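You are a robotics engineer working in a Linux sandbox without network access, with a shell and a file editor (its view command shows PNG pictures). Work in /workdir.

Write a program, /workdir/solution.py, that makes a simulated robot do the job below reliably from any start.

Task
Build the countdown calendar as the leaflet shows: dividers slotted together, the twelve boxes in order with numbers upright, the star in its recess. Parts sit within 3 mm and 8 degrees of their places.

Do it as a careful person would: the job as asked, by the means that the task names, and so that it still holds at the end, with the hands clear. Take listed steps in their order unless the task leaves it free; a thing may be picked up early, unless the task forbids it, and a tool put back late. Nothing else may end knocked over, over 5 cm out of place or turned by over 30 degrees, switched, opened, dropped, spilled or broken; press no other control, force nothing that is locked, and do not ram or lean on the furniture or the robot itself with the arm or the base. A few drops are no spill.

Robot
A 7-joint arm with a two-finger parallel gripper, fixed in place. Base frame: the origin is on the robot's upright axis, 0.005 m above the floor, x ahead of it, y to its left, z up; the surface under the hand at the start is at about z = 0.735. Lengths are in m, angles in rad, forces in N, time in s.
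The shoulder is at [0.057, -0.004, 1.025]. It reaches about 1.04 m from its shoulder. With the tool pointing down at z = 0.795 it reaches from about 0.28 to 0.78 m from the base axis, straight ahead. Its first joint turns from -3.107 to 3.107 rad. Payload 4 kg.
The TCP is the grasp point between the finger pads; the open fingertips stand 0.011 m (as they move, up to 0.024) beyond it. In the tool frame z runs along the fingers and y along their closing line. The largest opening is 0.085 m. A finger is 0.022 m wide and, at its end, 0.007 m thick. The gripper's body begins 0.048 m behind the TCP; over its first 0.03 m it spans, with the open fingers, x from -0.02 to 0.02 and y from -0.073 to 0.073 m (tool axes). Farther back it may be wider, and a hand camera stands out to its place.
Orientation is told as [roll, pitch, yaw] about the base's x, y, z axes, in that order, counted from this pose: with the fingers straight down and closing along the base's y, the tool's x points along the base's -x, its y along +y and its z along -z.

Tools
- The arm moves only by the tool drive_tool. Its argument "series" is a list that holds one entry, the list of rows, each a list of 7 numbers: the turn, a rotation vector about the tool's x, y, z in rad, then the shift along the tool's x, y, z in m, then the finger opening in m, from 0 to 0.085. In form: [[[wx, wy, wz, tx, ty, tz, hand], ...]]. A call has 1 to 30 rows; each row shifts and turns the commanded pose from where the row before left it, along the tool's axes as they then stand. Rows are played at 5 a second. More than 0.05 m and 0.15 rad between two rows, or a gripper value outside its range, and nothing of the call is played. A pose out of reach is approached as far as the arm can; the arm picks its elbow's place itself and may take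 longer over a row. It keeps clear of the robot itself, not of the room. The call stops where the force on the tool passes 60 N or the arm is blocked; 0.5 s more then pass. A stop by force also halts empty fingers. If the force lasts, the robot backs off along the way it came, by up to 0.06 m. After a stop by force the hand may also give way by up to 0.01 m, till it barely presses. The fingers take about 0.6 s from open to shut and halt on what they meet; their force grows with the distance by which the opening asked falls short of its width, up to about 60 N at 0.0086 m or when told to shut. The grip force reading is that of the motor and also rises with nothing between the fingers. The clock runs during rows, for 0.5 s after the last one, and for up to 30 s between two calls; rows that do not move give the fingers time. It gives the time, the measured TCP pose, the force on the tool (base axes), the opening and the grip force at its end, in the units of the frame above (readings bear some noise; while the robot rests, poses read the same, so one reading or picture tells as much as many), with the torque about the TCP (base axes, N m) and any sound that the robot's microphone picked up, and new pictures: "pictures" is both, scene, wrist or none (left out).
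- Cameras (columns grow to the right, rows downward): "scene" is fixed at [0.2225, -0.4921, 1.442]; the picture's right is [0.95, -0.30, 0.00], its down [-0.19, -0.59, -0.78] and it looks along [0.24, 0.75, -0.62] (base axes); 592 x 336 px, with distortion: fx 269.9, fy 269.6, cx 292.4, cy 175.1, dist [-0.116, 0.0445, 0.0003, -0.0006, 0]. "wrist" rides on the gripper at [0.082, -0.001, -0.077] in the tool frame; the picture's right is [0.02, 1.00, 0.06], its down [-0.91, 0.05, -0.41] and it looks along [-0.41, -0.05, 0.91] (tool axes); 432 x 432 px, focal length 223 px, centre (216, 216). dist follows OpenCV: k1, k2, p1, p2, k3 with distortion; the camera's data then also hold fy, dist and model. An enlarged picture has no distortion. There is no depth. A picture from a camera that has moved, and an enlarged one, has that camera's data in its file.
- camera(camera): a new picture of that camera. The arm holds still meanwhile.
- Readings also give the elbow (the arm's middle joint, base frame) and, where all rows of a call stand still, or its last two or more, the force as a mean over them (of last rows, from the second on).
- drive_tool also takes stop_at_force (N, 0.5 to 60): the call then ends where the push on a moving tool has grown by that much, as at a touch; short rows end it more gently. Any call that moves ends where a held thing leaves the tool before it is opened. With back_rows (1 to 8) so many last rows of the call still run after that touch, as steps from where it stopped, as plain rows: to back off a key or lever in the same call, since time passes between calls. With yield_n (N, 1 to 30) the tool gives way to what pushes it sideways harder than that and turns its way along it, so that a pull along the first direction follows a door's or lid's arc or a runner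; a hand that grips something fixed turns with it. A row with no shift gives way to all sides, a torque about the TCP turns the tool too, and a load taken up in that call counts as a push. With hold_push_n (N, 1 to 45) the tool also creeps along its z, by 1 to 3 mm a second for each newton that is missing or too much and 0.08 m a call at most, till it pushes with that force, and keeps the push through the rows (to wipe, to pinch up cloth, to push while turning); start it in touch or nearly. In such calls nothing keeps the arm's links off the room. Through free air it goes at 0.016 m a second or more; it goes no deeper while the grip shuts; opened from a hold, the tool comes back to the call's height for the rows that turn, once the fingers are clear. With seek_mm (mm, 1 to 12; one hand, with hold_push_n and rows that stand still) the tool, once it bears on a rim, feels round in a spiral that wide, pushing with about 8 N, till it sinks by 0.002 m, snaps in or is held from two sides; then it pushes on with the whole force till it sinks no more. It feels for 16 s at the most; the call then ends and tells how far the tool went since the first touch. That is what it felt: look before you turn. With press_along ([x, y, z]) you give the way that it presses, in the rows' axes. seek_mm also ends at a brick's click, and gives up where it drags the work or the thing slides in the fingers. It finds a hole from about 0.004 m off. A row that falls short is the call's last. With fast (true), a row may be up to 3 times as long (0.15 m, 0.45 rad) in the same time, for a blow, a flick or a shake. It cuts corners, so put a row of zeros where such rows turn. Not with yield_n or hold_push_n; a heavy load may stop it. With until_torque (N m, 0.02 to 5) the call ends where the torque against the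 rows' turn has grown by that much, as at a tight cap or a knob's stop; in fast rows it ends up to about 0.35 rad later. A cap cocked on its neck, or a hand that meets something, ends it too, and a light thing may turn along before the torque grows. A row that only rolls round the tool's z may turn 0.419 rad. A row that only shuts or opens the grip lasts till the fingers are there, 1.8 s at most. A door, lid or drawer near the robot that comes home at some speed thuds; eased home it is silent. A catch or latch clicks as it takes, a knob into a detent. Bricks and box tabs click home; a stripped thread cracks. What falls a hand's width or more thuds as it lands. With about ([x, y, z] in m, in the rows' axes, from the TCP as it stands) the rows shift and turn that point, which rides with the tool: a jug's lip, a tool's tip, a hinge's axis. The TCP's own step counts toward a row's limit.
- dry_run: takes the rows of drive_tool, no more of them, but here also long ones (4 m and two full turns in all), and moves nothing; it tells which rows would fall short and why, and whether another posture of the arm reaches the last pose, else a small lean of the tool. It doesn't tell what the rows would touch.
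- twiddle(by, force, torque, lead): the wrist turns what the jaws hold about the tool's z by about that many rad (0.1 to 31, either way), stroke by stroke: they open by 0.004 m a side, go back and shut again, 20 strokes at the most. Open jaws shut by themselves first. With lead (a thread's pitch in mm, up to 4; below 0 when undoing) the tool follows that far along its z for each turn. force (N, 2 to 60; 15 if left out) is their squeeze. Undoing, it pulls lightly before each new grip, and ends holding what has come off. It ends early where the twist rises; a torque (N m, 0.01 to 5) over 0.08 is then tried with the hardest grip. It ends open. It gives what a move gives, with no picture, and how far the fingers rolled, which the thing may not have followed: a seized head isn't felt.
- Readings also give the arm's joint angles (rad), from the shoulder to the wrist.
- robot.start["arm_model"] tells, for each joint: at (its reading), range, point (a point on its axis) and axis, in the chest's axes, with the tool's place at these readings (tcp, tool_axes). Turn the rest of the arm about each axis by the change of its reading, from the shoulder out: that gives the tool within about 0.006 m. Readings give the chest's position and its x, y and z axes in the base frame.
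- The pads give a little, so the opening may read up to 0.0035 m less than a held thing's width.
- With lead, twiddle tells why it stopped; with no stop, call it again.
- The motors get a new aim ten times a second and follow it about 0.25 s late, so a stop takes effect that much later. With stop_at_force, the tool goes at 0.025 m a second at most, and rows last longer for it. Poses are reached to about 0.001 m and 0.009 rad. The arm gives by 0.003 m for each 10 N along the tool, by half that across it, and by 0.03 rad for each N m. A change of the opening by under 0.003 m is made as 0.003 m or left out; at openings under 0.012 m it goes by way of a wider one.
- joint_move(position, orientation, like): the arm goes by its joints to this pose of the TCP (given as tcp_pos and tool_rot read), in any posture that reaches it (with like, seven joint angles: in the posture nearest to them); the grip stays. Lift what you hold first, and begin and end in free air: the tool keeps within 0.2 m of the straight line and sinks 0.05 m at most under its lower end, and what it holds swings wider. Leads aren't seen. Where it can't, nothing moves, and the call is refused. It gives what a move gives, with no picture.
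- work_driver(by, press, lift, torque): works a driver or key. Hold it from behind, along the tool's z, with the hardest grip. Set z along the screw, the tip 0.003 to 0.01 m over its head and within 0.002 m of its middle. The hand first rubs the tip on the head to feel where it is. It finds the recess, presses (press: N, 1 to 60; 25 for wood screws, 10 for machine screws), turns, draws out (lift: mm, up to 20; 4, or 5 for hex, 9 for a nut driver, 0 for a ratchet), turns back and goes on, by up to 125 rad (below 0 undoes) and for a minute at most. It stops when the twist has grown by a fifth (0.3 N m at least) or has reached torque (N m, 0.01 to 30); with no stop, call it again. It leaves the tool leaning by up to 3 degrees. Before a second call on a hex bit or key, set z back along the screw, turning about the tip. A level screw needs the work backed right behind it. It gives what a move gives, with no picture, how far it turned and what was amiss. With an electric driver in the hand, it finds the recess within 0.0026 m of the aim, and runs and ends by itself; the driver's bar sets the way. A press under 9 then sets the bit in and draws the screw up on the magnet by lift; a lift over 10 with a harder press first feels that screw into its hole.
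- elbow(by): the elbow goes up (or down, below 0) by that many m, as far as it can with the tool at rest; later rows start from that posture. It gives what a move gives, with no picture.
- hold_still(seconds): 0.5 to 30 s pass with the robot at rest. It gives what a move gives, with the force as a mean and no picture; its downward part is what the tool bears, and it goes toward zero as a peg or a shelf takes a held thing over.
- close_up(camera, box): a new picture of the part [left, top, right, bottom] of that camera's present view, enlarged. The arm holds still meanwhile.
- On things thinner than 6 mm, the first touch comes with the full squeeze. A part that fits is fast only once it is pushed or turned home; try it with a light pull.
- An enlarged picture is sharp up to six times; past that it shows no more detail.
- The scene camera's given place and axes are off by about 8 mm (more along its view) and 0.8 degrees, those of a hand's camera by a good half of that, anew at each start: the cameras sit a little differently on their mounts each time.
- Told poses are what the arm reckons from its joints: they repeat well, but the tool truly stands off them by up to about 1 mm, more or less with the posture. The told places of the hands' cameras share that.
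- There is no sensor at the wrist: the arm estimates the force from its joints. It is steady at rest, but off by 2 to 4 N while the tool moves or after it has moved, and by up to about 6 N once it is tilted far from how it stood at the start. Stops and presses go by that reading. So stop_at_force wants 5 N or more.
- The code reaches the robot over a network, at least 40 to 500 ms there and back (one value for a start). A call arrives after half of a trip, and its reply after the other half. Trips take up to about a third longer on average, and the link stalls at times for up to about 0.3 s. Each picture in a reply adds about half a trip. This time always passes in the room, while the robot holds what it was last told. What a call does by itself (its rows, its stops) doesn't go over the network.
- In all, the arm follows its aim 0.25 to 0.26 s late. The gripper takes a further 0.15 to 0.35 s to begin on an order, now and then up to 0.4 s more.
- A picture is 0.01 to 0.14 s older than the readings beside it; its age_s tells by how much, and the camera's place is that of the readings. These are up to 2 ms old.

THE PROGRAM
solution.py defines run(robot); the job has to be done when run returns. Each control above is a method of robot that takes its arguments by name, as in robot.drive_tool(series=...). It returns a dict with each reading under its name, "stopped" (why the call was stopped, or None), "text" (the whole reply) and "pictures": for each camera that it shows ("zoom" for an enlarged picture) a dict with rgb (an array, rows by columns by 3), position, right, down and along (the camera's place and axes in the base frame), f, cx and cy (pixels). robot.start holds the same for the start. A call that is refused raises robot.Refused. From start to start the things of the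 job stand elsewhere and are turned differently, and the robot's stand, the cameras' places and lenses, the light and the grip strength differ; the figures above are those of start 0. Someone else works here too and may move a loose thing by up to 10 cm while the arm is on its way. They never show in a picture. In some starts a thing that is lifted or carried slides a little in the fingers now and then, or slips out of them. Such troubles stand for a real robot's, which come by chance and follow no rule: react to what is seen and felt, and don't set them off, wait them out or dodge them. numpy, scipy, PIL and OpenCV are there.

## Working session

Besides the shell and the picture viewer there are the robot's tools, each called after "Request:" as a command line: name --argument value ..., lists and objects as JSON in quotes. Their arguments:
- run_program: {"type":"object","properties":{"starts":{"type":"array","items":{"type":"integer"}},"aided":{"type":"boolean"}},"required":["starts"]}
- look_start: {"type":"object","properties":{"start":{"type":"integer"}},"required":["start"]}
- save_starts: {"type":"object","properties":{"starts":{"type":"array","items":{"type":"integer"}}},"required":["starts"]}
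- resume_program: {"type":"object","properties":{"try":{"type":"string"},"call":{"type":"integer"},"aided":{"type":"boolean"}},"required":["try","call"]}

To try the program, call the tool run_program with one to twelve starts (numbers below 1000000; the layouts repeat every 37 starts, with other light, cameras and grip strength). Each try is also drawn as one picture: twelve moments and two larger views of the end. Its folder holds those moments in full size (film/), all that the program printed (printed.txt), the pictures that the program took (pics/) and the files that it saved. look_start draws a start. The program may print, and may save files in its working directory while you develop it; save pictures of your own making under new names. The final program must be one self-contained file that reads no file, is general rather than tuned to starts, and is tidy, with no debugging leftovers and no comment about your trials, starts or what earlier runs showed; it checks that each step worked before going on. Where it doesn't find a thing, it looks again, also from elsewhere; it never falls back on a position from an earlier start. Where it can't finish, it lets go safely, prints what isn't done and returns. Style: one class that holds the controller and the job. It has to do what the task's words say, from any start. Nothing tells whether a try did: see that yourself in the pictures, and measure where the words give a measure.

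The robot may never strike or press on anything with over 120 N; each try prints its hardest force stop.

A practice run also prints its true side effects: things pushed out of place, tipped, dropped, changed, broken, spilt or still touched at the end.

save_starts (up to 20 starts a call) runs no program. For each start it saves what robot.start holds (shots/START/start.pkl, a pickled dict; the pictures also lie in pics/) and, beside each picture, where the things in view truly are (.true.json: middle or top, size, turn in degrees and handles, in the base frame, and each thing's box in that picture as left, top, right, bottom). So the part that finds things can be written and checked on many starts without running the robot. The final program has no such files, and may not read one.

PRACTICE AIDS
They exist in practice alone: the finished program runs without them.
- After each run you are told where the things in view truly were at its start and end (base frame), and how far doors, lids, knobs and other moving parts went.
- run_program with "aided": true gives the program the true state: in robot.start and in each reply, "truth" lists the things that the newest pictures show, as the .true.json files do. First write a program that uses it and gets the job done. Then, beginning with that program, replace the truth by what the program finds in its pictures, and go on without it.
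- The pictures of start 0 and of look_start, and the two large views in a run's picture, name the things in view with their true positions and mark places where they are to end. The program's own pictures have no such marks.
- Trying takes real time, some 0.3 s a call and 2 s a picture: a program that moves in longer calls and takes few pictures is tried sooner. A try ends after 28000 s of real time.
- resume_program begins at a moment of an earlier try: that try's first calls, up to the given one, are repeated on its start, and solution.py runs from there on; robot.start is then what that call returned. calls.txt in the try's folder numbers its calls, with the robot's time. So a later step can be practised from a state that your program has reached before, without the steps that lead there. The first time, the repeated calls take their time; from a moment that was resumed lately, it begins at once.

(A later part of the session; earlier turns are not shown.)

```bash
cd /workdir && cat src/g_job.py
```

```text
    # ------------------------------------------------------------ taking a part

    def handle(self, part):
        """What the fingers take a part by: the kind of grip, the pose of its top and its width."""
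        kind, pose = KINDS[part.kind], part.pose
        slope = np.arctan2(pose[2, 2], abs(pose[2, 1]))
        if part.kind not in DIVIDER_LENGTH or slope > 0.7:
            return kind, pose, kind.width * self.scale
        if slope < -0.7:
            return kind, self.upended(part.kind, pose), kind.width * self.scale
        height, thickness = DIVIDER_HEIGHT * self.scale, DIVIDER_THICKNESS * self.scale
        rise, run = abs(np.sin(slope)), np.cos(slope)
        middle = pose @ level([0, 0, -height / 2], np.pi * (pose[2, 1] < 0))
        top = thickness - (height * rise + thickness * run) / 2
        return (FLAT, middle @ turn(slope - np.pi / 2, 0, 0) @ shift(0, 0, top),
                height * run + thickness * rise)

    def grips(self, part, kind):
        """Ways to hold a part: the hand's offset, how deep it bites and what speaks against it."""
        if part.kind == "star":
            return [(turn(0, 0, yaw) @ level([0, 2.4 * MM * self.scale, 0], flip), 1.0, 0.0)
                    for yaw in np.radians(range(0, 360, 72)) for flip in (0, np.pi)]
        if part.kind == "box":
            pitches = (-0.8, -0.4, 0, 0.4, 0.8, 1.1, 1.3) if tipped(part.pose) else (0,)
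            return [(turn(0, 0, yaw) @ turn(0, pitch, 0) @ shift(-5 * MM * np.sign(pitch), 0, 0),
                     1.0, pitch ** 2)
                    for yaw, pitch in product(np.radians(range(0, 360, 15)), pitches)]
        ways = [(0, 0, 1)]
        if kind is not FLAT:
            ways += [(0, pitch, 1) for pitch in (-0.5, -0.3, -0.15, 0.15, 0.3, 0.5)]
            ways += [(0, 0, 0.45)] + [(-0.3, 0, 0.6), (0.3, 0, 0.6)] * int(tipped(part.pose))
        end = DIVIDER_LENGTH[part.kind] * self.scale / 2 - (10 if tipped(part.pose) else 16) * MM
        return [(level([share * end, 0, 0], flip) @ turn(roll, pitch, 0), bite,
                 (share != 0 or pitch != 0 or bite < 1) + abs(share) / 4 + abs(pitch) + 1 - bite)
                for flip, share, (roll, pitch, bite)
                in product((0, np.pi), np.arange(-3, 4) / 3, ways)]

    def obstacles(self, part):
        """Points on what stands round a part: the tray, the other parts, the wooden holders."""
        points = [place(self.tray, self.models["tray"].points)]
        points += [place(other.pose, self.models[other.kind].points) for other in self.others()]
        if part.kind in DIVIDER_LENGTH and tipped(part.pose):
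            _, top, width = self.handle(part)
            rails = grid(0.1, 0.1, 2 * MM).reshape(-1, 3) + [*top[:2, 3], self.mat + HOLDER_HEIGHT]
            rails = rails[abs(place(inverse(top), rails)[:, 1]) > width / 2 + 2 * MM]
            wooden = [wood(sample(view.rgb, project(view, rails))) > 0.5 for view in part.views]
            points.append(rails[np.all(wooden, 0)])
        return np.concatenate(points)

    @staticmethod
    def crowding(tool, gap, obstacles):
        """By how many millimetres the open fingers come too near to the obstacles."""
        x, y, z = place(inverse(tool), obstacles).T
        behind = fingertip(gap) - z
        outer = gap / 2 + np.interp(behind, [4 * MM, 7 * MM], [7 * MM, 13 * MM])
        clearance = np.max([abs(x) - 11 * MM, abs(y) - outer, -behind], 0).min()
        return max(0.0, 1.5 - clearance / MM)

    def strain(self, tool):
        """What speaks against a tool pose: the wrist's range, the leaflet, things on the table."""
        twist = abs(twist_of(tool))
        inward = -tool[:2, 2] @ unit(wrist_of(tool)[:2])
        hand = place(inverse(self.tray) @ tool, HAND)
        return (0.1 * twist ** 2 + 10 * max(0, twist - 2.5) + 10 * max(0, inward - 0.15)
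                + 20 * max(0, hand[:2, 1].mean() - 0.19) + 200 * max(0, 0.012 - hand[:, 2].min()))

    def hold_for(self, pose, target, symmetry):
        """Of the target's turns, the best one for a part that is so held, and its cost."""
        def cost(turned):
            tool = raised(turned, 0.04) @ inverse(pose)
            return self.strain(tool) + 300 * max(0, norm(wrist_of(tool)) - FULL_REACH)

        best = min((target @ turn(0, 0, 2 * np.pi * k / symmetry) for k in range(symmetry)), key=cost)
        return best, cost(best)

    def plan_grasp(self, part, target):
        """The best tool pose and opening for taking the part to the target."""
        kind, top, width = self.handle(part)
        obstacles = self.obstacles(part)
        tips = rectangle(11 * MM, width / 2 + 7 * MM, fingertip(width))
        options = []
        for grip, bite, cost in self.grips(part, kind):
            depth = kind.bite * bite * self.scale
            centre = top @ shift(0, 0, -depth / 2) @ grip
            upright = centre @ shift(0, 0, fingertip(width) - depth / 2) @ DOWN
            tool = leaned(upright, origin(centre), FULL_REACH)
            dip = -depth - place(inverse(top) @ tool, tips)[:, 2].min()
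            tool = shift(*top[:3, 2] * dip) @ tool
            cost += self.strain(tool) + 25 * abs(rotvec(inverse(upright) @ tool)[0])
            cost += 2 * (1 + tool[2, 2])
            if not tipped(part.pose):
                cost += min(2, self.hold_for(inverse(tool) @ top, target, kind.symmetry)[1])
            for step in inverse(tool) @ self.tried:
                cost += 2 * (norm(origin(step)) < 12 * MM and abs(step[1, 1]) > 0.9)
            for room, squeezed in ((8 * MM, 0), (4 * MM, 0.6)):
                crowding = self.crowding(tool, width + room, obstacles)
                options.append((cost + squeezed + crowding, tool, width + room))
        cost, tool, gap = min(options, key=lambda option: option[0])
        log("grasp", cost, twist_of(tool), p6(inverse(top) @ tool @ DOWN), gap, self.crowding(tool, gap, obstacles))  #DEV
        return tool, gap

    def close_on(self, part, kind, top, width):
        """Shuts the fingers on a part whose top lies between them, and notes how they hold it."""
        gap = self.grip(width - kind.squeeze)
        log("gripped", (gap - width) * 1000, self.reading["grasp_force"], self.reading["force"], p6(inverse(top) @ self.tool @ DOWN))  #DEV
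        least_gap = self.gap + 1.2 * MM
        if not least_gap < gap < width + 4 * MM:
            raise RuntimeError("the fingers missed it")
        pose = inverse(self.tool) @ top
        centre = np.array([0, 0, fingertip(gap) - kind.bite / 2])
        for axis in (2, 0) if part.kind in DIVIDER_LENGTH else (2,):
            line = pose[:3, axis]
            pose = turned_about(pose, centre, np.cross(line, unit(line * [1, 0, 1])))
        if part.kind != "star":
            pose[1, 3] = 0
        self.held = SimpleNamespace(part=part, kind=kind, pose=pose, width=width, least_gap=least_gap,
                                    upright=kind is not FLAT and part.pose[:3, 2] @ top[:3, 2] > 0)

    def take(self, part, target):
        """Grips the part and lifts it a little."""
        kind, top, width = self.handle(part)
        grasp, self.gap = self.plan_grasp(part, target)
        self.tried = np.append(self.tried, [grasp], 0)
        near = 25 * MM if tipped(part.pose) else kind.bite + 6 * MM
        self.travel(leaned(grasp @ shift(0, 0, -0.05), origin(top), FULL_REACH),
                    grasp @ shift(0, 0, -near))
        if not self.ease(grasp) and norm(origin(self.tool) - origin(grasp)) > 1.5 * MM:
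            raise RuntimeError("something is in the fingers' way")
        if self.tool[2, 3] < grasp[2, 3] - MM:
            self.move(raised(self.aim, 1.2 * MM))
        self.close_on(part, kind, top, width)
        if not self.move(raised(self.aim, 12 * MM), step=6.5 * MM):
            raise RuntimeError("it is stuck")

    def overhangs(self, part):
        """Whether a divider lies on the gable with its top edge over the cells."""
        kind, top, _ = self.handle(part)
        off = inverse(self.bench(part, kind)) @ top
        return (kind is FLAT and abs(part.pose[2, 2]) < 0.12 and norm(rotvec(off)) < 0.12
                and (abs(origin(off)) < [10 * MM, 2.5 * MM, 2 * MM]).all())

    def scoop(self, part):
        """Raises an overhanging divider's top edge with one finger and takes it by its faces."""
        height, thickness = DIVIDER_HEIGHT * self.scale, DIVIDER_THICKNESS * self.scale
        lean, bite, self.gap = _STATE.get("lean", 0.7), 7 * MM, 20 * MM
        top = self.handle(part)[1]
        hinge = level([*top[:2, 3], self.tray[2, 3]], yaw_of(top)) @ shift(0, height / 2, 0)
        flip = sideways(yaw_of(top), origin(top)) - yaw_of(top)
        hand = turn(lean, 0, 0) @ level([0, self.gap / 2, fingertip(self.gap) - bite], flip) @ DOWN
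        arc = [hinge @ shift(0, -height * np.cos(angle), height * np.sin(angle)) @ hand
               for angle in np.linspace(0, 1.4 - lean, 10)]
        under = raised(arc[0], -3 * MM)
        self.travel(under @ shift(0, 0, -0.05), under @ shift(0, 0, -0.02))
        if not (self.ease(under) and self.play(arc)):
            raise RuntimeError("something is in the fingers' way")
        if _STATE.get("peek"): self.picture(origin(top), 0.05)  #DEV
        pose = arc[-1] @ shift(0, 0, fingertip(thickness) - bite) @ DOWN @ turn(0, 0, -flip)
        self.close_on(part, KINDS[part.kind], pose, thickness)
        if _STATE.get("peek"): self.picture(origin(top), 0.05)  #DEV

    def check_hold(self, doubt=0.15 * MM):
        """Measures how the part sits in the fingers; doubt is that along a divider."""
        held, model = self.held, self.models[self.held.part.kind]
        view = self.picture(place(self.tool @ held.pose, model.points), 8 * MM)
        slack, slides = [2 * MM, 0.5 * MM, 2 * MM, 0.01, 0.03, 0.03], (0, 4 * MM, 8 * MM)
        if held.part.kind in DIVIDER_LENGTH:
            slack, slides = [doubt, 0.5 * MM, 0.5 * MM, 0.003, 0.002, 0.01], (0,)
        fits = [fit([view], model, raised(view.tool @ held.pose, -slide), slack, 3 * MM + doubt,
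                    view.tool @ shift(0, 0, 18 * MM)) for slide in slides]
        found = best_of(fits)
        pose = inverse(view.tool) @ found.pose
        log("hold", found.score, len(found.met), (origin(pose) - origin(held.pose)) * 1000, np.degrees(rotvec(pose @ inverse(held.pose))), origin(pose) * 1000)  #DEV
        _STATE.setdefault("hold", []).append((len(_VIEWS) - 1, held.part.kind, held.pose, pose))  #DEV
        if found.score > 0.5:
            held.pose = pose

    def held_well(self, target):
        """Whether the part can go to the target as it is held."""
        kind, pose = self.held.kind, self.held.pose
        bite = fingertip(self.held.width) - pose[2, 3]
        return (self.held.upright and norm(tilt_of(DOWN @ pose)) < 0.1
                and abs(pose[0, 3]) < 6 * MM and bite > 0.55 * kind.bite
                and self.hold_for(pose, target, kind.symmetry)[1] < 2.5)

    # ------------------------------------------------------------ placing a part

    def let_go(self):
        width, self.held = self.held.width, None
        self.grip(width + 4 * MM)

    def withdraw(self):
        self.move(self.aim, self.aim @ shift(0, 0, -0.03), step=8 * MM)

    def bench(self, part, kind):
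        """Where a part's top is when it is set down on the gable."""
        x, y = PITCH, TRAY_INNER[1] + 19 * MM
        if kind is FLAT:
            x, y = 0, TRAY_INNER[1] + DIVIDER_HEIGHT / 2 - OVERHANG
        elif part.kind in DIVIDER_LENGTH:
            x, y = 0, TRAY_OUTER[1]
        return self.tray @ shift(*np.array([x, y, kind.height]) * self.scale)

    def set_down(self):
        """Sets the held part on the gable, where it can be taken afresh, and lets go."""
        held, part = self.held, self.held.part
        symmetry = held.kind.symmetry if part.kind in DIVIDER_LENGTH else 24
        target = self.hold_for(held.pose, self.bench(part, held.kind), symmetry)[0]
        self.travel(raised(target, 18 * MM) @ inverse(held.pose))
        if part.kind not in DIVIDER_LENGTH:
            self.check_hold()
        self.ease(raised(target, -0.5 * MM) @ inverse(held.pose), 6, 1.5 * MM)
        log("set down", p6(inverse(target) @ self.tool @ held.pose), self.reading["force"], self.reading["joint angles"])  #DEV
        self.let_go()
        part.pose = target
        if held.kind is FLAT:
            edge = np.array([0, DIVIDER_HEIGHT, DIVIDER_THICKNESS]) * self.scale / 2
            part.pose = target @ shift(*-edge) @ turn(np.pi / 2, 0, 0)

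    def regrip(self):
        """Stands a divider on the gable and slides the opened fingers to its middle."""
        held = self.held
        flip = np.pi * (held.pose[0, 0] > 0)
        self.set_down()
        depth = fingertip(held.width) - held.kind.bite * self.scale
        self.move(held.part.pose @ level([0, 0, depth], flip) @ DOWN, step=6 * MM)
        self.close_on(held.part, held.kind, held.part.pose, held.width)
        self.check_hold(3 * MM)

    def settle(self, goal, tolerance):
        """Goes to the goal until the hand's turn about the vertical is right."""
        for _ in range(8):
            self.move(goal @ turn(0, 0, 0.02), goal)
            if abs(rotvec(inverse(goal) @ self.tool)[2]) < tolerance:
                return

    def feel_in(self, start):
        """Presses lightly from a pose in touch and feels round until the part sinks."""
        along = (start @ self.held.pose)[:3, 0]
        across = np.cross(UP, along)
        if self.held.part.kind in DIVIDER_LENGTH:
            path = [(0, 0), (0, 1.1), (0, -1.1), (1, -1.3), (1, 1.3), (-1, 1.3), (-1, -1.3),
                    (0, -2.2), (0, 2.2)]
        else:
            path = [(0, 0), *ring(1.3, 7)[:, :2], *ring(2.2, 10)[:, :2]]
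        for x, y in path:
            pose = shift(*(x * along + y * across - 2 * UP) * MM) @ start
            self.play([pose] * 2)
            log("feel", round(x, 1), round(y, 1), (origin(self.tool) - origin(pose)) * 1000, self.reading["force"], self.reading["wrist_torque"])  #DEV
            if self.tool[2, 3] - pose[2, 3] < 0.8 * MM:
                return True
        return False

    def insert(self, goal):
        """Brings the held part from just over its place down to the goal.

        The camera sees a held divider edge-on and can't tell how far it has slid down in the
        fingers, so it is lowered slowly and may be home before the hand is.
        """
        kind, divider = self.held.kind, self.held.part.kind in DIVIDER_LENGTH
        doubt, step = (kind.bite, 1.5 * MM) if divider else (2 * MM, 4 * MM)
        self.settle(raised(goal, kind.sunk * self.scale + doubt), 0.002 if divider else 0.005)
        if not divider and not self.feel_in(raised(goal, kind.sunk * self.scale)):
            return False
        for _ in range(4):
            self.ease(raised(self.aim, goal[2, 3] - self.aim[2, 3]), 8, step)
            log("sunk", (origin(self.tool) - origin(goal)) * 1000, self.reading["force"])  #DEV
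            if self.tool[2, 3] - goal[2, 3] < 2 * MM:
                return True
            if not self.feel_in(shift(*origin(self.tool) - origin(goal)) @ goal):
                break
        return self.tool[2, 3] - goal[2, 3] < doubt

    def put(self, target):
        """Puts the held part into its place and lets go. False if it doesn't go in."""
        kind = self.held.kind
        target = self.hold_for(self.held.pose, target, kind.symmetry)[0]
        spot = inverse(self.tray) @ target
        clear = kind.sunk * self.scale + 18 * MM
        self.travel(raised(target, clear) @ inverse(self.held.pose))
        for _ in range(2):
            self.check_hold()
            self.check_tray()
            goal = self.tray @ spot @ inverse(self.held.pose)
            if self.insert(goal):
                self.held.part.pose = self.tray @ spot
                self.let_go()
                return True
            self.move(raised(self.aim, goal[2, 3] + clear - self.aim[2, 3]), step=0.01)
        return False

    # ------------------------------------------------------------ the job

    def leaflet(self):
        """The leaflet's steps: each part's kind and number, and its place in the tray."""
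        def step(kind, number, x, y, yaw=0.0):
            top = KINDS[kind].height - KINDS[kind].sunk
            spot = level(np.array([x, y, top]) * self.scale, yaw)
            return SimpleNamespace(kind=kind, number=number, spot=spot)

        return ([step("long", 0, 0, y * PITCH) for y in (0.5, -0.5)]
                + [step("short", 0, x * PITCH, 0, np.pi / 2) for x in (-1, 1, 0)]
                + [step("box", n + 1, (n % 4 - 1.5) * PITCH, (1 - n // 4) * PITCH)
                   for n in range(12)]
                + [step("star", 0, 0, RECESS_Y)])

    def sits_at(self, part, step):
        off = inverse(self.tray @ step.spot) @ part.pose
        return (norm(origin(off)) < 2.7 * MM and off[2, 2] > np.cos(0.08)
                and abs(wrap(yaw_of(off), 2 * np.pi / KINDS[part.kind].symmetry)) < 0.1)

    def carry(self, part, target):
        """Takes the part to the target or, if it isn't held right for that, to the gable."""
        if self.overhangs(part):
            self.scoop(part)
        else:
            self.take(part, target)
        if part.kind in DIVIDER_LENGTH and self.held.upright and not self.held_well(target):
            self.regrip()
        if not (self.held_well(target) and self.put(target)):
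            self.set_down()
        self.withdraw()

    def free_hand(self):
        """Sets down what the hand holds, opens it a little and draws it back."""
        if self.held:
            self.set_down()
        elif self.reading["grasp_force"] > 3:
            self.grip(self.reading["finger_gap"] + 4 * MM)
        self.withdraw()

    def build_in(self, step, part):
        """Carries the part until it is seen to sit in the step's place."""
        self.tried = np.zeros((0, 4, 4))
        for _ in range(12):
            target = self.tray @ step.spot
            yaw = yaw_of(self.plan_grasp(part, target)[0] @ DOWN)
            seen = next(filter(None, self.looks_for(part, yaw)), None)
            if not seen:
                raise RuntimeError("a part is nowhere to be seen")
            part.pose, part.views = seen.pose, seen.views
            if self.sits_at(part, step):
                return
            try:
                self.carry(part, target)
            except RuntimeError as trouble:
                log("TROUBLE", trouble, p6(inverse(self.tray) @ self.tool @ DOWN)); print(len(_REC), end=" ")  #DEV
                print(f"{name_of(part)}: {trouble}")
                self.free_hand()
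        raise RuntimeError("a part won't go into its place")

    def build(self):
        """Does the steps that aren't done, in their order."""
        for index, step in enumerate(self.steps):
            if index not in self.placed:
                log("=====", step.kind, step.number)  #DEV
                _STATE.setdefault("lists", {})[index] = _lists(self)  #DEV
                if index >= _STATE.get("until", 99): return  #DEV
                if not any(alike(step, part) for part in self.loose):
                    self.survey(0.1, -0.1)
                part = self.unlist(step)
                if not part:
                    raise RuntimeError("a part is nowhere to be seen")
                self.build_in(step, part)
                self.placed[index] = part

    def inspect(self):
        """Looks over the calendar and lists as loose the boxes and the star if not in place."""
        self.stand_over(0, 0.02)
        view = self.picture(place(self.tray, self.models["tray"].points), 0.01)
        for index, part in list(self.placed.items()):
            if part.kind not in DIVIDER_LENGTH:
                seen = self.measure(part.kind, [view], part.pose)
                off = seen and inverse(part.pose) @ seen.pose
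                log("inspect", part.number, seen and (round(seen.score, 2), p6(off)))  #DEV
                if not (seen and alike(seen, part) and norm(off[:2, 3]) < 2 * MM
                        and norm(rotvec(off)) < 0.12):
                    self.loose.append(self.placed.pop(index))

    def run(self):
        try:
            self.calibrate()
            self.steps = self.leaflet()
            self.survey()
            self.build()
            self.inspect()
            self.build()
        except (RuntimeError, self.robot.Refused) as trouble:
            log(_tb.format_exc())  #DEV
            undone = [step for index, step in enumerate(self.steps) if index not in self.placed]
            print(f"Stopped: {trouble}. Not done: {', '.join(map(name_of, undone))}.")
            with suppress(RuntimeError, self.robot.Refused):
                if self.held:
                    self.ease(raised(self.aim, self.mat - self.aim[2, 3]), 6)
                    self.let_go()
                self.withdraw()


def run(robot):
    CalendarBuilder(robot).run()
```

```bash
cd /workdir && cat src/c_vision.py src/d_parts.py
```

```text
# ---------------------------------------------------------------- pictures
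# A view has a picture (rgb), the camera's pose, f and centre, and the mask of its fingers.

Sighting = namedtuple("Sighting", "score pose")


def project(view, points, camera=None):
    camera = view.camera if camera is None else camera
    seen = (points - camera[:3, 3]) @ camera[:3, :3]
    return seen[..., :2] / np.maximum(seen[..., 2:], 1e-3) * view.f + view.centre


def sample(image, pixels):
    flat = (pixels.reshape(len(pixels), -1, 2) - 0.5).clip(-9, 9999).astype(np.float32)
    values = cv2.remap(image, flat, None, cv2.INTER_LINEAR, borderMode=cv2.BORDER_REPLICATE)
    return values.reshape(pixels.shape[:-1] + image.shape[2:])


def shown(view, pixels, margin=2):
    """Which pixels lie in the picture and clear of the fingers."""
    size = np.array(view.rgb.shape[1::-1])
    inside = ((pixels > margin) & (pixels < size - margin)).all(-1)
    return inside & (sample(view.fingers, pixels) == 0)


def hide(view, points):
    """Marks what lies behind a body with these corners as not shown."""
    cv2.fillConvexPoly(view.fingers, cv2.convexHull(np.int32(project(view, points))), 255)


def grid(half_x, half_y, step):
    x, y = (np.arange(-round(half / step), round(half / step) + 1) * step
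            for half in (half_x, half_y))
    return np.stack([*np.meshgrid(x, -y), np.zeros((len(y), len(x)))], -1)


def plan_view(view, points):
    """The picture's colours at a grid of points, and which of them it shows."""
    pixels = project(view, points)
    seen = shown(view, pixels)
    spacing = np.median(np.append(norm(np.diff(pixels, axis=1))[seen[:, 1:]], 1))
    smooth = cv2.GaussianBlur(view.rgb, (0, 0), np.clip(0.35 * spacing, 0.1, 4))
    return sample(smooth, pixels), seen


def stencil(shape, yaw, half, step):
    """A shape's outlines, turned and filled, on grid(half, half, step)."""
    middle = round(half / step)
    image = np.zeros((2 * middle + 1,) * 2, np.uint8)
    corners = [place(turn(0, 0, yaw), outline)[:, :2] * [1, -1] / step + middle
               for outline in shape]
    cv2.fillPoly(image, [np.int32(c * 16) for c in corners], 255, cv2.LINE_AA, 4)
    return image.astype(np.float32) / 255


def tint(rgb, weights):
    """A colour contrast that hardly depends on the brightness."""
    return (np.log(rgb + 12) @ np.float32(weights)).astype(np.float32)


def hue(rgb):
    """Colours with most of their brightness taken out."""
    logs = np.log(rgb + 25)
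    return logs - 0.7 * logs.mean(-1, keepdims=True)


def colours_at(views, points):
    """The hues of the points, in all views that show them."""
    pixels = [project(view, points) for view in views]
    return np.concatenate([hue(sample(view.rgb, at))[shown(view, at)]
                           for view, at in zip(views, pixels)])


def find_edges(view, model, pose, span):
    """Looks across each visible edge of the model, span pixels either way."""
    points = place(pose, model.points)
    pixels = project(view, points)
    along = unit(project(view, place(pose, model.points + model.along * 1e-4)) - pixels)
    facing = (unit(origin(view.camera) - points) * (model.normals @ pose[:3, :3].T)).sum(1)
    index = np.flatnonzero((facing > 0.2) & shown(view, pixels, 4))
    if len(index) < 8:
        return None
    pixels, along, faces = pixels[index], along[index], model.faces[index]
    outward = along[:, ::-1] * [-1, 1]
    offsets = np.arange(-span - 4, span + 4.01, 0.5)
    lines = pixels[:, None] + outward[:, None] * offsets[:, None]
    colours = np.mean([sample(view.rgb, lines + k * along[:, None]) for k in (-1.5, 0, 1.5)], 0)
    slope = 2 * norm(gaussian_filter1d(colours, 1.5, axis=1, order=1))
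    merit = np.sqrt(slope)
    inner = (offsets > -4 - span / 2) & (offsets < -1)
    for face in set(faces):
        own = colours[faces == face]
        usual = np.median(own[:, inner], axis=(0, 1))
        merit[faces == face] *= np.roll(1 / (1 + (norm(own - usual) / 30) ** 2), 4, axis=1)
    merit *= (slope >= np.roll(slope, 1, 1)) & (slope > np.roll(slope, -1, 1))
    merit *= (abs(offsets) <= span) * (1 - 0.3 * (offsets / span) ** 2) * shown(view, lines)
    best, row = merit.argmax(1), np.arange(len(index))
    before, peak, after = (slope[row, best + k] for k in (-1, 0, 1))
    offset = offsets[best] + 0.25 * (before - after) / np.minimum(before - 2 * peak + after, -1e-6)
    good = (merit[row, best] > 0.5) & (peak > 3)
    return SimpleNamespace(view=view, sought=index, index=index[good], outward=outward[good],
                           pixels=(pixels + outward * offset[:, None])[good])


def edge_errors(edges, points, camera=None):
    miss = project(edges.view, points[edges.index], camera) - edges.pixels
    return (miss * edges.outward).sum(1)


def fit(views, model, pose, slack, within, frame=None):
    """Moves a model onto the edges of the pictures.

    slack is the doubt about the given pose (three shifts and three turns, in its own axes or in
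    those of frame) and within how far off its edges are sought. The score is the share of the
    edges that were met.
    """
    def moved(x):
        change = x * slack
        return frame @ shift(*change[:3]) @ turn(*change[3:]) @ inverse(frame) @ pose

    def errors(x):
        points = place(moved(x), model.points)
        return np.concatenate([edge_errors(edges, points) for edges in found])

    frame = pose if frame is None else frame
    slack, x = np.array(slack), np.zeros(6)
    density = np.mean([view.f / norm(origin(view.camera) - origin(pose)) for view in views])
    close = max(0.8, 0.25 * MM * density)
    for span in np.maximum(within * density * np.array([1, 0.7, 0.4, 0.2, 0]), 2.5 * close):
        found = [find_edges(view, model, moved(x), span) for view in views]
        found = [edges for edges in found if edges and len(edges.index)]
        if not found:
            return SimpleNamespace(pose=pose, score=0.0, edges=[], met=np.zeros(0, int))
        for width in span * np.array([1, 0.5, 0.3, 0.2, 0.2]):
            miss = errors(x)
            slopes = np.stack([errors(x + step) - miss for step in np.eye(6) * 0.01], 1) / 0.01
            weighted = slopes.T / (1 + (miss / width) ** 2) / close ** 2
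            x = x - np.linalg.solve(weighted @ slopes + np.eye(6), weighted @ miss + x)
    met = np.concatenate([edges.index for edges in found])[abs(errors(x)) < close]
    score = len(met) / sum(len(edges.sought) for edges in found)
    return SimpleNamespace(pose=moved(x), score=score, edges=found, met=met)


def spot_tray(view, middle, half, yaws, scale):
    """The best match of the tray's red rim round a point: its likeness and pose."""
    step = 3 * MM
    points = grid(half, half, step) + [middle[0], middle[1], TABLE_GUESS + TRAY_HEIGHT]
    rgb, seen = plan_view(view, points)
    red = np.clip((tint(rgb, [1, -1.5, 0.5]) - 0.3) * 4, 0, 1) * seen
    eye, best = origin(view.camera), (0.0, None)
    for yaw, size in product(yaws, np.arange(0.82, 1.15, 0.04)):
        rim = stencil([size * outline for outline in tray_outlines()], yaw, 0.18, step)
        pattern = rim - cv2.GaussianBlur(rim, (0, 0), 5)
        match = cv2.filter2D(red, -1, pattern / (pattern * rim).sum())
        at = np.unravel_index(match.argmax(), match.shape)
        if match[at] > best[0]:
            best = (match[at], level(eye + (points[at] - eye) * scale / size, yaw))
    return best


@cache
def number_patterns():
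    """The knob's disc as a mask, and every number in it at every sixth degree."""
    words = np.array([[INK.index(c) for c in word] for word in NUMBERS.split()], np.float32)
    inks = words.reshape(3, 15, 4, 17).transpose(0, 2, 1, 3).reshape(12, 15, 17)
    disc = norm(grid(10, 10, 1)) < 9.6
    patterns = np.array([
        cv2.warpAffine(np.pad(-ink, ((4, 2), (2, 2))),
                       cv2.getRotationMatrix2D((10, 10), degrees, 1), (21, 21))[disc]
        for ink in inks for degrees in range(0, 360, 6)])
    return disc, unit(patterns - patterns.mean(1, keepdims=True))


def number_match(patches):
    """The likeness of each patch to each number at each turn."""
    contrast = patches / np.maximum(patches.mean(1, keepdims=True), 1) - 1
    contrast /= np.maximum(norm(contrast), 1.5)[:, None]
    return (contrast @ number_patterns()[1].T).reshape(-1, 12, 60)


def best_of(sightings):
    return max(filter(None, sightings), key=lambda sighting: sighting.score, default=None)


def best_apart(sightings, distance):
    """The best sightings, no two of them closer together than the distance."""
    kept = []
    for one in sorted(sightings, key=lambda sighting: -sighting.score):
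        if all(norm(one.pose[:2, 3] - other.pose[:2, 3]) > distance for other in kept):
            kept.append(one)
    return kept


def spot_boxes(view, plane, half, scale):
    """The numbered knobs that lie in a plane, no farther than half from its middle."""
    disc = number_patterns()[0]
    points = grid(half + 10 * MM, half + 10 * MM, MM * scale)
    rgb, seen = plan_view(view, place(plane, points))
    grey = rgb.mean(-1)
    radius = norm(grid(10, 10, 1))
    inner, rim = (np.float32(zone / zone.sum()) for zone in (radius < 6.5, disc & (radius > 8.2)))
    likely = cv2.filter2D(grey, -1, inner) < 0.92 * cv2.filter2D(grey, -1, rim)
    likely &= cv2.erode(np.uint8(seen & (cv2.blur(grey, (9, 9)) > 50)), np.uint8(disc)) > 0
    likely = likely[10:-10, 10:-10]
    match = number_match(sliding_window_view(grey, disc.shape)[likely][:, disc]).max(1)
    sightings = [Sighting(row.max(), plane @ level(point, row.argmax() * np.pi / 30))
                 for row, point in zip(match, points[10:-10, 10:-10][likely]) if row.max() > 0.75]
    return best_apart(sightings, 25 * MM)


def read_number(view, pose, scale):
    """Reads a box whose pose is known but for quarter turns: likeness, number and true pose."""
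    spots = grid(10, 10, 1)[number_patterns()[0]] + grid(0.5, 0.5, 0.25).reshape(-1, 1, 3)
    match = number_match(plan_view(view, place(pose, spots * MM * scale))[0].mean(-1))
    match = match.max(0)[:, ::15]
    number, quarters = np.unravel_index(match.argmax(), match.shape)
    return match.max(), int(number) + 1, pose @ turn(0, 0, quarters * np.pi / 2)


def spot_star(view, plane, half, scale):
    """The best match of the star's golden top in a plane."""
    points = place(plane, grid(half + 25 * MM, half + 25 * MM, MM * scale))
    rgb, seen = plan_view(view, points)
    gold = np.maximum(np.minimum(rgb[..., 0], 1.3 * rgb[..., 1]) - rgb[..., 2], 0) * seen
    sightings = []
    for yaw in np.radians(np.arange(0, 72, 6)):
        top = stencil([ring(STAR_RADII, 10)], yaw, 24 * MM, MM)
        zone = cv2.dilate(top, np.ones((7, 7)))
        zone /= zone.sum()
        top -= (top * zone).sum()
        spread = cv2.filter2D(gold ** 2, -1, zone) - cv2.filter2D(gold, -1, zone) ** 2
        match = cv2.filter2D(gold, -1, top * zone)
        match /= np.sqrt(np.maximum(spread, 200) * (top ** 2 * zone).sum())
        at = np.unravel_index(match.argmax(), match.shape)
        pose = shift(*points[at] - origin(plane)) @ plane @ turn(0, 0, yaw)
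        sightings.append(Sighting(match[at], pose))
    return [best_of(sightings)]


def wood(rgb):
    """How bright the colours are, where they are those of bare wood."""
    red, green, blue = np.moveaxis(rgb + 5, -1, 0)
    return (np.clip((red / green - 0.85) * 8, 0, 1) * np.clip((green / blue - 1.05) * 8, 0, 1)
            * green / 200)


def spot_dividers(views, plane, half, length):
    """Bright strips of wood of that length, on which all views agree in a plane."""
    step = 1.5 * MM
    points = place(plane, grid(half + length / 2, half + length / 2, step))
    plans = [plan_view(view, points) for view in views]
    agreed = np.min([np.where(seen, wood(rgb), 9) for rgb, seen in plans], 0)
    agreed *= np.sum([seen for _, seen in plans], 0) >= min(2, len(views))
    middle, piece = len(agreed) // 2, length / step / 5
    sightings = []
    for degrees in range(180):
        warp = cv2.getRotationMatrix2D((middle, middle), -degrees, 1)
        image = cv2.warpAffine(agreed, warp, agreed.shape)
        flanks = [np.roll(image, side, 0) for side in (-2, 2)]
        ridge = np.clip(image - 0.7 * np.maximum(*flanks) - 0.3 * np.minimum(*flanks), -0.2, 0.5)
        pieces, beyond = cv2.blur(ridge, (int(piece), 1)), cv2.blur(ridge.clip(0), (5, 1))
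        along = [np.roll(pieces, round(k * piece), 1) for k in range(-2, 3)]
        match = np.min(along, 0) + np.mean(along, 0)
        for side in (-1, 1):
            match -= 0.4 * np.roll(beyond, side * round(2.5 * piece + 3), 1)
        peaks = (match > 0.15) & (match == cv2.dilate(match, np.ones((5, 41))))
        for row, column in np.argwhere(peaks):
            pose = turn(0, 0, np.radians(degrees)) @ shift(
                (column - middle) * step, (middle - row) * step, 0)
            sightings.append(Sighting(match[row, column], plane @ pose))
    return best_apart(sightings, 6 * MM)


def find_ends(views, pose, length, within, grain):
    """Slides a divider along itself to where the colours change at both of its ends.

    Patches of less than about half the grain, which is in millimetres, are overlooked.
    """
    x = np.arange(-170, 171) * MM
    steps, weights = np.zeros(len(x)), np.full(len(x), 0.5)
    for view in views:
        eye = unit(place(inverse(pose), origin(view.camera)))
        side = np.sign(eye[1]) * DIVIDER_THICKNESS / 2
        lines = [(0, 0)] * int(eye[2] > 0.5)
        lines += [(side, -depth * MM) for depth, least in ((6, 0.15), (12, 0.1), (24, 0.6))
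                  if abs(eye[1]) > least]
        for y, z in lines:
            pixels = project(view, place(pose, np.stack([x, y + 0 * x, z + 0 * x], 1)))
            colours = median_filter(hue(sample(view.rgb, pixels)), (grain, 1))
            seen = minimum_filter(shown(view, pixels), 11) * (1 if z else 3)
            steps += seen * np.tanh(25 * norm(gaussian_filter1d(colours, 1.2, axis=0, order=1)))
            weights += seen
    half = round(length / MM / 2)
    match = np.sqrt(np.roll(steps / weights, half) * np.roll(steps / weights, -half))
    match = gaussian_filter1d(match, 1) * (abs(x) < within)
    return Sighting(match.max(), pose @ shift(x[match.argmax()], 0, 0))


def slot_contrast(views, kind, pose, scale):
    """How clearly a divider's slots show where they would be in that pose."""
    depths = np.array([3, 6, 9, 12]) * MM + (kind == "short") * DIVIDER_HEIGHT / 2
    offsets = np.arange(-8, 8.1, 0.5) * MM
    face = np.sign(pose[2, 1]) * DIVIDER_THICKNESS / 2
    points = np.array([[[[slot + x, face, -depth] for x in offsets] for depth in depths]
                       for slot in DIVIDER_SLOTS[kind]])
    contrasts = []
    for view in views:
        colours = np.log(sample(view.rgb, project(view, place(pose, points * scale))) + 25)
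        unlike = np.minimum(*(norm(colours - colours[:, :, [end]]) for end in (0, -1)))
        contrasts.append(np.median(unlike, 1)[:, abs(offsets) < 3 * MM].max(1))
    return np.sqrt(np.max(contrasts, 0)).mean() ** 2


def on_divider(pose, part):
    """Whether a divider in that pose would run along the top edge of this part."""
    off = abs(inverse(part.pose) @ pose)
    return (off[0, 3] < DIVIDER_LENGTH.get(part.kind, 0) / 2 and off[1, 3] < 7 * MM
            and off[1, 1] > 0.9)


def alike(part, other):
    return (part.kind, part.number) == (other.kind, other.number)


def name_of(part):
    return {"box": f"box {part.number}", "star": "star"}.get(part.kind, f"{part.kind} divider")


def clues(view, colour, blur):
    """For each pixel, how like the colour it is and which way the edges near it run."""
    smooth = cv2.GaussianBlur(view.rgb, (0, 0), 0.8)
    dx, dy = (cv2.Sobel(np.log(smooth + 40), -1, k, 1 - k) / 8 for k in (1, 0))
    xx, xy, yy = (dx * dx).sum(-1), (dx * dy).sum(-1), (dy * dy).sum(-1)
    edges = np.dstack([yy - xx, -2 * xy]) / (xx + yy + 0.05 ** 2)[..., None]
    edges = cv2.GaussianBlur(edges, (0, 0), blur) * max(1, blur / 1.5)
    like = 1 / (1 + (norm(hue(smooth) - colour) / 0.3) ** 4) / (1 + (xx + yy) / 0.06 ** 2)
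    return np.float32(np.dstack([cv2.GaussianBlur(like, (0, 0), blur / 2), np.tanh(edges)]))


def rate(views, images, model, poses):
    """How well the model meets the clues of the views at each of many poses."""
    total, weight = 0.0, 0.0
    for view, image in zip(views, images):
        seen = np.float32(inverse(view.camera) @ poses)
        axes, at = seen[:, :3, :3].transpose(0, 2, 1), seen[:, None, :3, 3]
        points, inside, along, normals = (
            np.float32(values) @ axes
            for values in (model.points, model.inside, model.along, model.normals))
        points, inside = points + at, inside + at
        facing = np.clip(-3 * (normals * points).sum(-1) / at[..., 2], 1e-6, 1)
        heading = along[..., :2] * points[..., 2:] - points[..., :2] * along[..., 2:]
        x, y = np.moveaxis(unit(heading), -1, 0)
        edge, face = (sample(image, p[..., :2] / p[..., 2:] * view.f + np.float32(view.centre))
                      for p in (points, inside))
        match = (x * x - y * y) * edge[..., 1] + 2 * x * y * edge[..., 2]
        total += (facing * face[..., 0] * (0.15 + match)).sum(1)
        weight += facing.sum(1)
    return total / weight


def spot_fallen(views, model, colour, centres, taken, random):
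    """The likeliest poses, at any tilt, of a body of one colour near the given centres.

    Many random poses are jolted less and less, and the best of them are kept each time. Poses
    whose middle comes close to one of the taken points don't count.
    """
    middle = (model.points.min(0) + model.points.max(0)) / 2
    model = subset(model, np.linspace(0, len(model.points) - 1, 56).astype(int))
    model.points, model.inside = model.points - middle, model.inside - middle
    levers = norm(np.cross(model.points[:, None], np.eye(3))).max(0)
    density = np.mean([view.f / norm(origin(view.camera) - centres.mean(0)) for view in views])
    odds = np.min([sample(clues(view, colour, 10 * MM * density), project(view, centres))[:, 0]
                   for view in views], 0).astype(float) ** 3 + 1e-12
    poses = np.tile(np.eye(4), (20000, 1, 1))
    poses[:, :3, 3] = random.choice(centres, len(poses), p=odds / odds.sum())
    steepest = 0.5 if levers[1] > 50 * MM else 0.8
    angles = random.uniform(-1, 1, (len(poses), 3)) * [np.pi, steepest, np.pi]
    poses[:, :3, :3] = Rotation.from_euler("xyz", angles).as_matrix()
    for step, count in zip(np.geomspace(5, 0.6, 14) * MM, np.geomspace(1000, 28, 14, dtype=int)):
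        images = [clues(view, colour, max(0.7, 0.5 * step * density)) for view in views]
        free = (norm(poses[:, None, :3, 3] - taken) > 12 * MM).all(1)
        poses = poses[np.argsort(-rate(views, images, model, poses) - free)]
        firsts = np.unique(np.round(poses[:, :3, 3] / (6 * MM)), axis=0, return_index=True)[1]
        tries = np.repeat(poses[np.sort(firsts)[:count]], 8000 // count, 0)
        jolts = random.normal(0, 0.6 * step, (len(tries), 6))
        jolts[::8000 // count] = 0
        tries[:, :3, 3] += jolts[:, :3] * [1, 1, 2]
        turns = Rotation.from_rotvec(1.5 * jolts[:, 3:] / levers).as_matrix()
        tries[:, :3, :3] = tries[:, :3, :3] @ turns
        scores = rate(views, images, model, tries).reshape(-1, 8000 // count)
        poses = tries.reshape(*scores.shape, 4, 4)[np.arange(len(scores)), scores.argmax(1)]
    return best_apart([Sighting(score, pose @ shift(*-middle))
                       for score, pose in zip(scores.max(1), poses)], 0)[:5]
```

```bash
cd /workdir && cat dev/hook.py dev/mkres.py dev/lg.sh dev/show.py dev/rec.py dev/ed.py; cat /tmp/b.py; ls runs | tail -30
```

```text
# ---- dev hook
import pickle as _pk, traceback as _tb, time as _tm
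np.set_printoptions(precision=4, suppress=True, linewidth=200)
_LOG = []; _REC = []; _VIEWS = []; _STATE = {}
def log(*a):
    _LOG.append(f"[{len(_REC)}] " + " ".join(f"{x:.4g}" if isinstance(x, (float, np.floating)) else str(x) for x in a))
def p6(T): return np.r_[origin(T) * 1000, np.degrees(rotvec(T))].round(2)
class _Rec:
    def __init__(s, r): s.r = r; s.start = r.start; s.Refused = r.Refused
    def __getattr__(s, n):
        def f(**k):
            o = getattr(s.r, n)(**k)
            q = dict(o); q["pictures"] = {c: {a: b for a, b in p.items() if a != "rgb"} for c, p in o.get("pictures", {}).items()}
            _REC.append((n, k, q))
            if o.get("stopped"): log("STOP", o["stopped"][:90], o.get("force"), o.get("finger_gap"))
            for key in o:
                if key not in _KEYS: log("KEY", key, o[key])
            return o
        return f
_KEYS = {'stopped', 'text', 'clock', 'tcp_pos', 'tool_rot', 'force', 'wrist_torque', 'finger_gap', 'grasp_force', 'joint angles', 'elbow', "joints allow a turn about the tool's z of", 'chest position', 'chest axes', 'pictures', 'taken', 'truth', 'mean force'}
class _K(set):
    def __contains__(s, k): return set.__contains__(s, k) or 'times; it has' in k or k.startswith('stopped in')
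_KEYS = _K(_KEYS)
_view_of = CalendarBuilder.view_of
def _vo(self, picture, on_hand=True):
    import sys
    v = _view_of(self, picture, on_hand); fr = sys._getframe(1); names = []
    while fr and len(names) < 5: names.append(fr.f_code.co_name); fr = fr.f_back
    v.call = len(_REC)
    _VIEWS.append(dict(call=len(_REC), by=names, f=v.f, told=v.told, camera=v.camera, centre=v.centre, tool=v.tool, gap=self.reading["finger_gap"], fingers=cv2.imencode(".png", v.fingers)[1], sum=int(picture["rgb"].sum())))
    return v
CalendarBuilder.view_of = _vo
def run(robot):
    b = CalendarBuilder(_Rec(robot)); t0 = _tm.time()
    try:
        _main(b)
    except Exception:
        log(_tb.format_exc()); print(_tb.format_exc()[-600:])
    finally:
        log("real time", _tm.time() - t0, "cpu", _tm.process_time())
        open("log.txt", "w").write("\n".join(_LOG) + "\n")
        _pk.dump(dict(rec=_REC, views=_VIEWS, state={k: v for k, v in vars(b).items() if k in ("tray", "scale", "mount", "mount_error", "mat")}, extra=_STATE), open("rec.pkl", "wb"))
def _main(b): b.run()
def _bare(p): return SimpleNamespace(**{**vars(p), "views": []})
def _lists(b): return dict(loose=[_bare(p) for p in b.loose], placed={k: _bare(p) for k, p in b.placed.items()}, tray=b.tray, call=len(_REC))
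# mkres.py rundir call [body.py] -> builds solution.py for resume_program at that call (state restored from the run's files)
import sys,pickle,base64,re,os; sys.path.insert(0,'/workdir/dev')
os.system('/workdir/dev/build.sh dev >/dev/null')
from load import *
d=sys.argv[1]; call=int(sys.argv[2]); R=pickle.load(open(d+'/rec.pkl','rb')); b=builder(R)
opts=dict(a.split('=') for a in sys.argv[3:] if '=' in a); body=[a for a in sys.argv[3:] if '=' not in a]
if 'lists' in R['extra']:
    L=[l for l in R['extra']['lists'].values() if l['call']<=call][-1]
else:
    n=int(opts['step']); b.loose=surveyed(d)
    for i in range(n):
        p=b.unlist(b.steps[i]); p.pose=b.tray@b.steps[i].spot; b.placed[i]=p
    L=dict(loose=b.loose,placed=b.placed,tray=b.tray)
blob=base64.b64encode(pickle.dumps(dict(R['state'],**L))).decode()
open('/tmp/x.py','w').write(f'''
import base64
_OLD=_pk.loads(base64.b64decode("{blob}"))
_STATE.update({ {k:eval(v) for k,v in opts.items()} })
_STATE["until"]=len(_OLD["placed"])+_STATE.get("n",1)
_init=CalendarBuilder.__init__
def _i(self,robot):
    robot.start=dict(robot.start); robot.start["pictures"]=robot.r.camera(camera="wrist")["pictures"]; _init(self,robot)
    self.__dict__.update(_OLD); self.models={{k:edge_model(k,self.scale) for k in ("tray","long","short","box","star")}}; self.steps=self.leaflet()
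    self.gap=robot.start["finger_gap"].__round__(3)
    if _STATE.get("slip",1): self.slip=origin(self.tool)
CalendarBuilder.__init__=_i
def _main(b): b.build()
'''+"".join(open(f).read() for f in body))
os.system('/workdir/dev/build.sh dev /tmp/x.py')
#!/bin/bash
# lg.sh run [from to] : compact log
awk -v a=${2:-0} -v b=${3:-99999} '{n=substr($1,2)+0} n>=a&&n<=b' /workdir/runs/$1/log.txt | grep -v "${X:-] feel\|] tray\|] loose}" | sed -E 's/array//g; s/ +/ /g; s/\[ /[/g; s/-?0\. /0 /g; s/,//g; s/stopped in row ([0-9]+): the force.*commanded po/row \1/' | cut -c1-170
# show.py rundir cols scale call [call...]  (calls: a or a-b)
import sys; sys.path.insert(0,'/workdir/dev')
from load import *
R,vs=load(sys.argv[1]); ims=[]
for a in sys.argv[4:]:
    lo,hi=(map(int,a.split('-')) if '-' in a else (int(a),int(a)))
    for v in vs:
        if lo<=v.call<=hi and v.file:
            im=bgr(v.rgb); cv2.putText(im,f"{v.call} {v.by[1]}",(4,16),0,0.55,(0,0,0),3); cv2.putText(im,f"{v.call} {v.by[1]}",(4,16),0,0.55,(255,255,255),1); ims.append(im)
mont(ims,int(sys.argv[2]),'/workdir/view/m.png',float(sys.argv[3]))
# rec.py rundir a-b ... : print calls
import sys; sys.path.insert(0,'/workdir/dev')
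from load import *
R=pickle.load(open(sys.argv[1]+'/rec.pkl','rb')); tray=R['state']['tray']
def toolof(q): return shift(*q["tcp_pos"]) @ turn(*Rotation.from_euler("xyz", q["tool_rot"]).as_rotvec()) @ DOWN
for a in sys.argv[2:]:
    lo,hi=map(int,a.split('-'))
    for i in range(lo,min(hi,len(R['rec']))+1):
        n,k,q=R['rec'][i-1]
        if 'tcp_pos' in q: print(i,n[:5],len(k['series'][0]) if 'series' in k else k,q['clock'],p6(inverse(tray)@toolof(q)@DOWN).round(1),q['force'],q['wrist_torque'],q['finger_gap'],q['grasp_force'],(q['stopped'] or '')[:60],q.get('heard',''))
def sub(f,*pairs):
    p='/workdir/src/'+f+'.py'; s=open(p).read()
    for a,b in zip(pairs[::2],pairs[1::2]):
        assert s.count(a)==1,(f,s.count(a),a[:80]); s=s.replace(a,b)
    open(p,'w').write(s)
def between(f,a,b,new):
    p='/workdir/src/'+f+'.py'; s=open(p).read(); i=s.index(a); j=s.index(b,i+1) if b else len(s)
    open(p,'w').write(s[:i]+new+s[j:])
def _main(b):
    step=b.steps[1]; part=b.unlist(step); b.slip=None
    edge = np.array([0, DIVIDER_HEIGHT, DIVIDER_THICKNESS]) * b.scale / 2
    part.pose=b.bench(part,FLAT)@shift(*-edge)@turn(np.pi/2,0,0); target=b.tray@step.spot
    def look():
        for z in (0,-0.005,0.004):
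            s=b.look_at(part,part.pose@shift(0,0,z))
            if s: part.pose,part.views=s.pose,s.views; return
    for lean in (0.77,0.84,0.91,0.98):
        look(); _STATE["lean"]=lean; log("LEAN",lean)
        try: b.scoop(part); break
        except RuntimeError as e:
            log(e); b.free_hand(); part.pose=part.pose@shift(0,0,-0.005); look(); b.tried=b.tried[:0]; b.take(part,target); b.set_down(); b.withdraw()
    b.regrip()
    for i in range(12):
        b.play([raised(b.aim,-1.2*MM)]*3) ; log("push",p6(inverse(b.tray)@b.aim)[2],p6(inverse(b.tray)@b.tool)[2],b.reading["force"],b.reading["grasp_force"])
011_start8
012_start0
012_start23
012_start5
013_start0
013_start19
013_start21
013_start22
013_start23
013_start32
014_start40
014_start41
014_start48
014_start49
014_start50
014_start56
014_start57
014_start58
014_start69
015_start56
016_start56
017_start38
017_start39
017_start42
017_start43
017_start44
017_start45
018_start44
019_start40
020_start40
```

```bash
cd /workdir && X=zzz dev/lg.sh 020_start40 | head -30; python3 dev/rec.py runs/020_start40 5-12; python3 dev/show.py runs/020_start40 2 1 8-10
```

```text
[4] look long (0 0.92 ([0.1 0.3 -0.7 -0.1 0.6 0 ]) ([0.1 55.3 1.8 89.9 0.4 0.4]))
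[4] LEAN 0.77
[9] gripped -0.1655 29.4 [-0.1 -0.1 1.3] [0.27 0.76 17.02 0.17 -0.2 0.12]
[11] STOP stopped in row 5: the held thing left the tool; the commanded pose is now the measured one [-0.4 -1.3 1.3] 0
[11] Traceback (most recent call last):
 File "solution.py" line 1594 in run
 _main(b)
 ~~~~~^^^
 File "solution.py" line 1630 in _main
 b.regrip()
 ~~~~~~~~^^
 File "solution.py" line 1380 in regrip
 self.set_down()
 ~~~~~~~~~~~~~^^
 File "solution.py" line 1365 in set_down
 self.travel(raised(target 18 * MM) @ inverse(held.pose))
 ~~~~~~~~~~~^^^^^^^^^^^^^^^^^^^^^^^^^^^^^^^^^^^^^^^^^^^^^^
 File "solution.py" line 786 in travel
 if self.move(*[leaned(pose origin(pose) FULL_REACH) for pose in over] goal *then):
 ~~~~~~~~~^^^^^^^^^^^^^^^^^^^^^^^^^^^^^^^^^^^^^^^^^^^^^^^^^^^^^^^^^^^^^^^^^^^^^^^^^
 File "solution.py" line 770 in move
 if not self.play(poses[1:] + poses[-1:]):
 ~~~~~~~~~^^^^^^^^^^^^^^^^^^^^^^^^
 File "solution.py" line 738 in play
 raise RuntimeError("it slipped out of the fingers")
RuntimeError: it slipped out of the fingers

[11] real time 15.34 cpu 0.4362
5 drive 9 176.3 [ 0.1 36.8 29.7 44.3 -0.   0.6] [0.4, -0.6, 0.6] [-0.16, -0.3, 0.06] 0.0195 0.1  
6 drive 6 178.1 [ 0.  50.8 16.4 44.3 -0.   0.6] [1.9, -0.1, -0.2] [-0.15, -0.14, 0.08] 0.0195 0.0  
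7 drive 10 180.7 [ 0.4 56.7 37.1 44.3 -0.   0.6] [-0.1, -0.4, 1.3] [-0.36, -0.32, -0.12] 0.0195 0.1  
9 drive 2 182.6 [ 0.3 56.8 37.2 44.3 -0.   0.6] [-0.1, -0.1, 1.3] [-0.39, -0.31, -0.13] 0.0028 29.4  
11 drive 9 184.5 [ 0.3 67.3 78.5 17.4 -0.2  0.3] [-0.4, -1.3, 1.3] [0.01, -0.33, 0.04] 0.0 28.2 stopped in row 5: the held thing left the tool; the commande 
```

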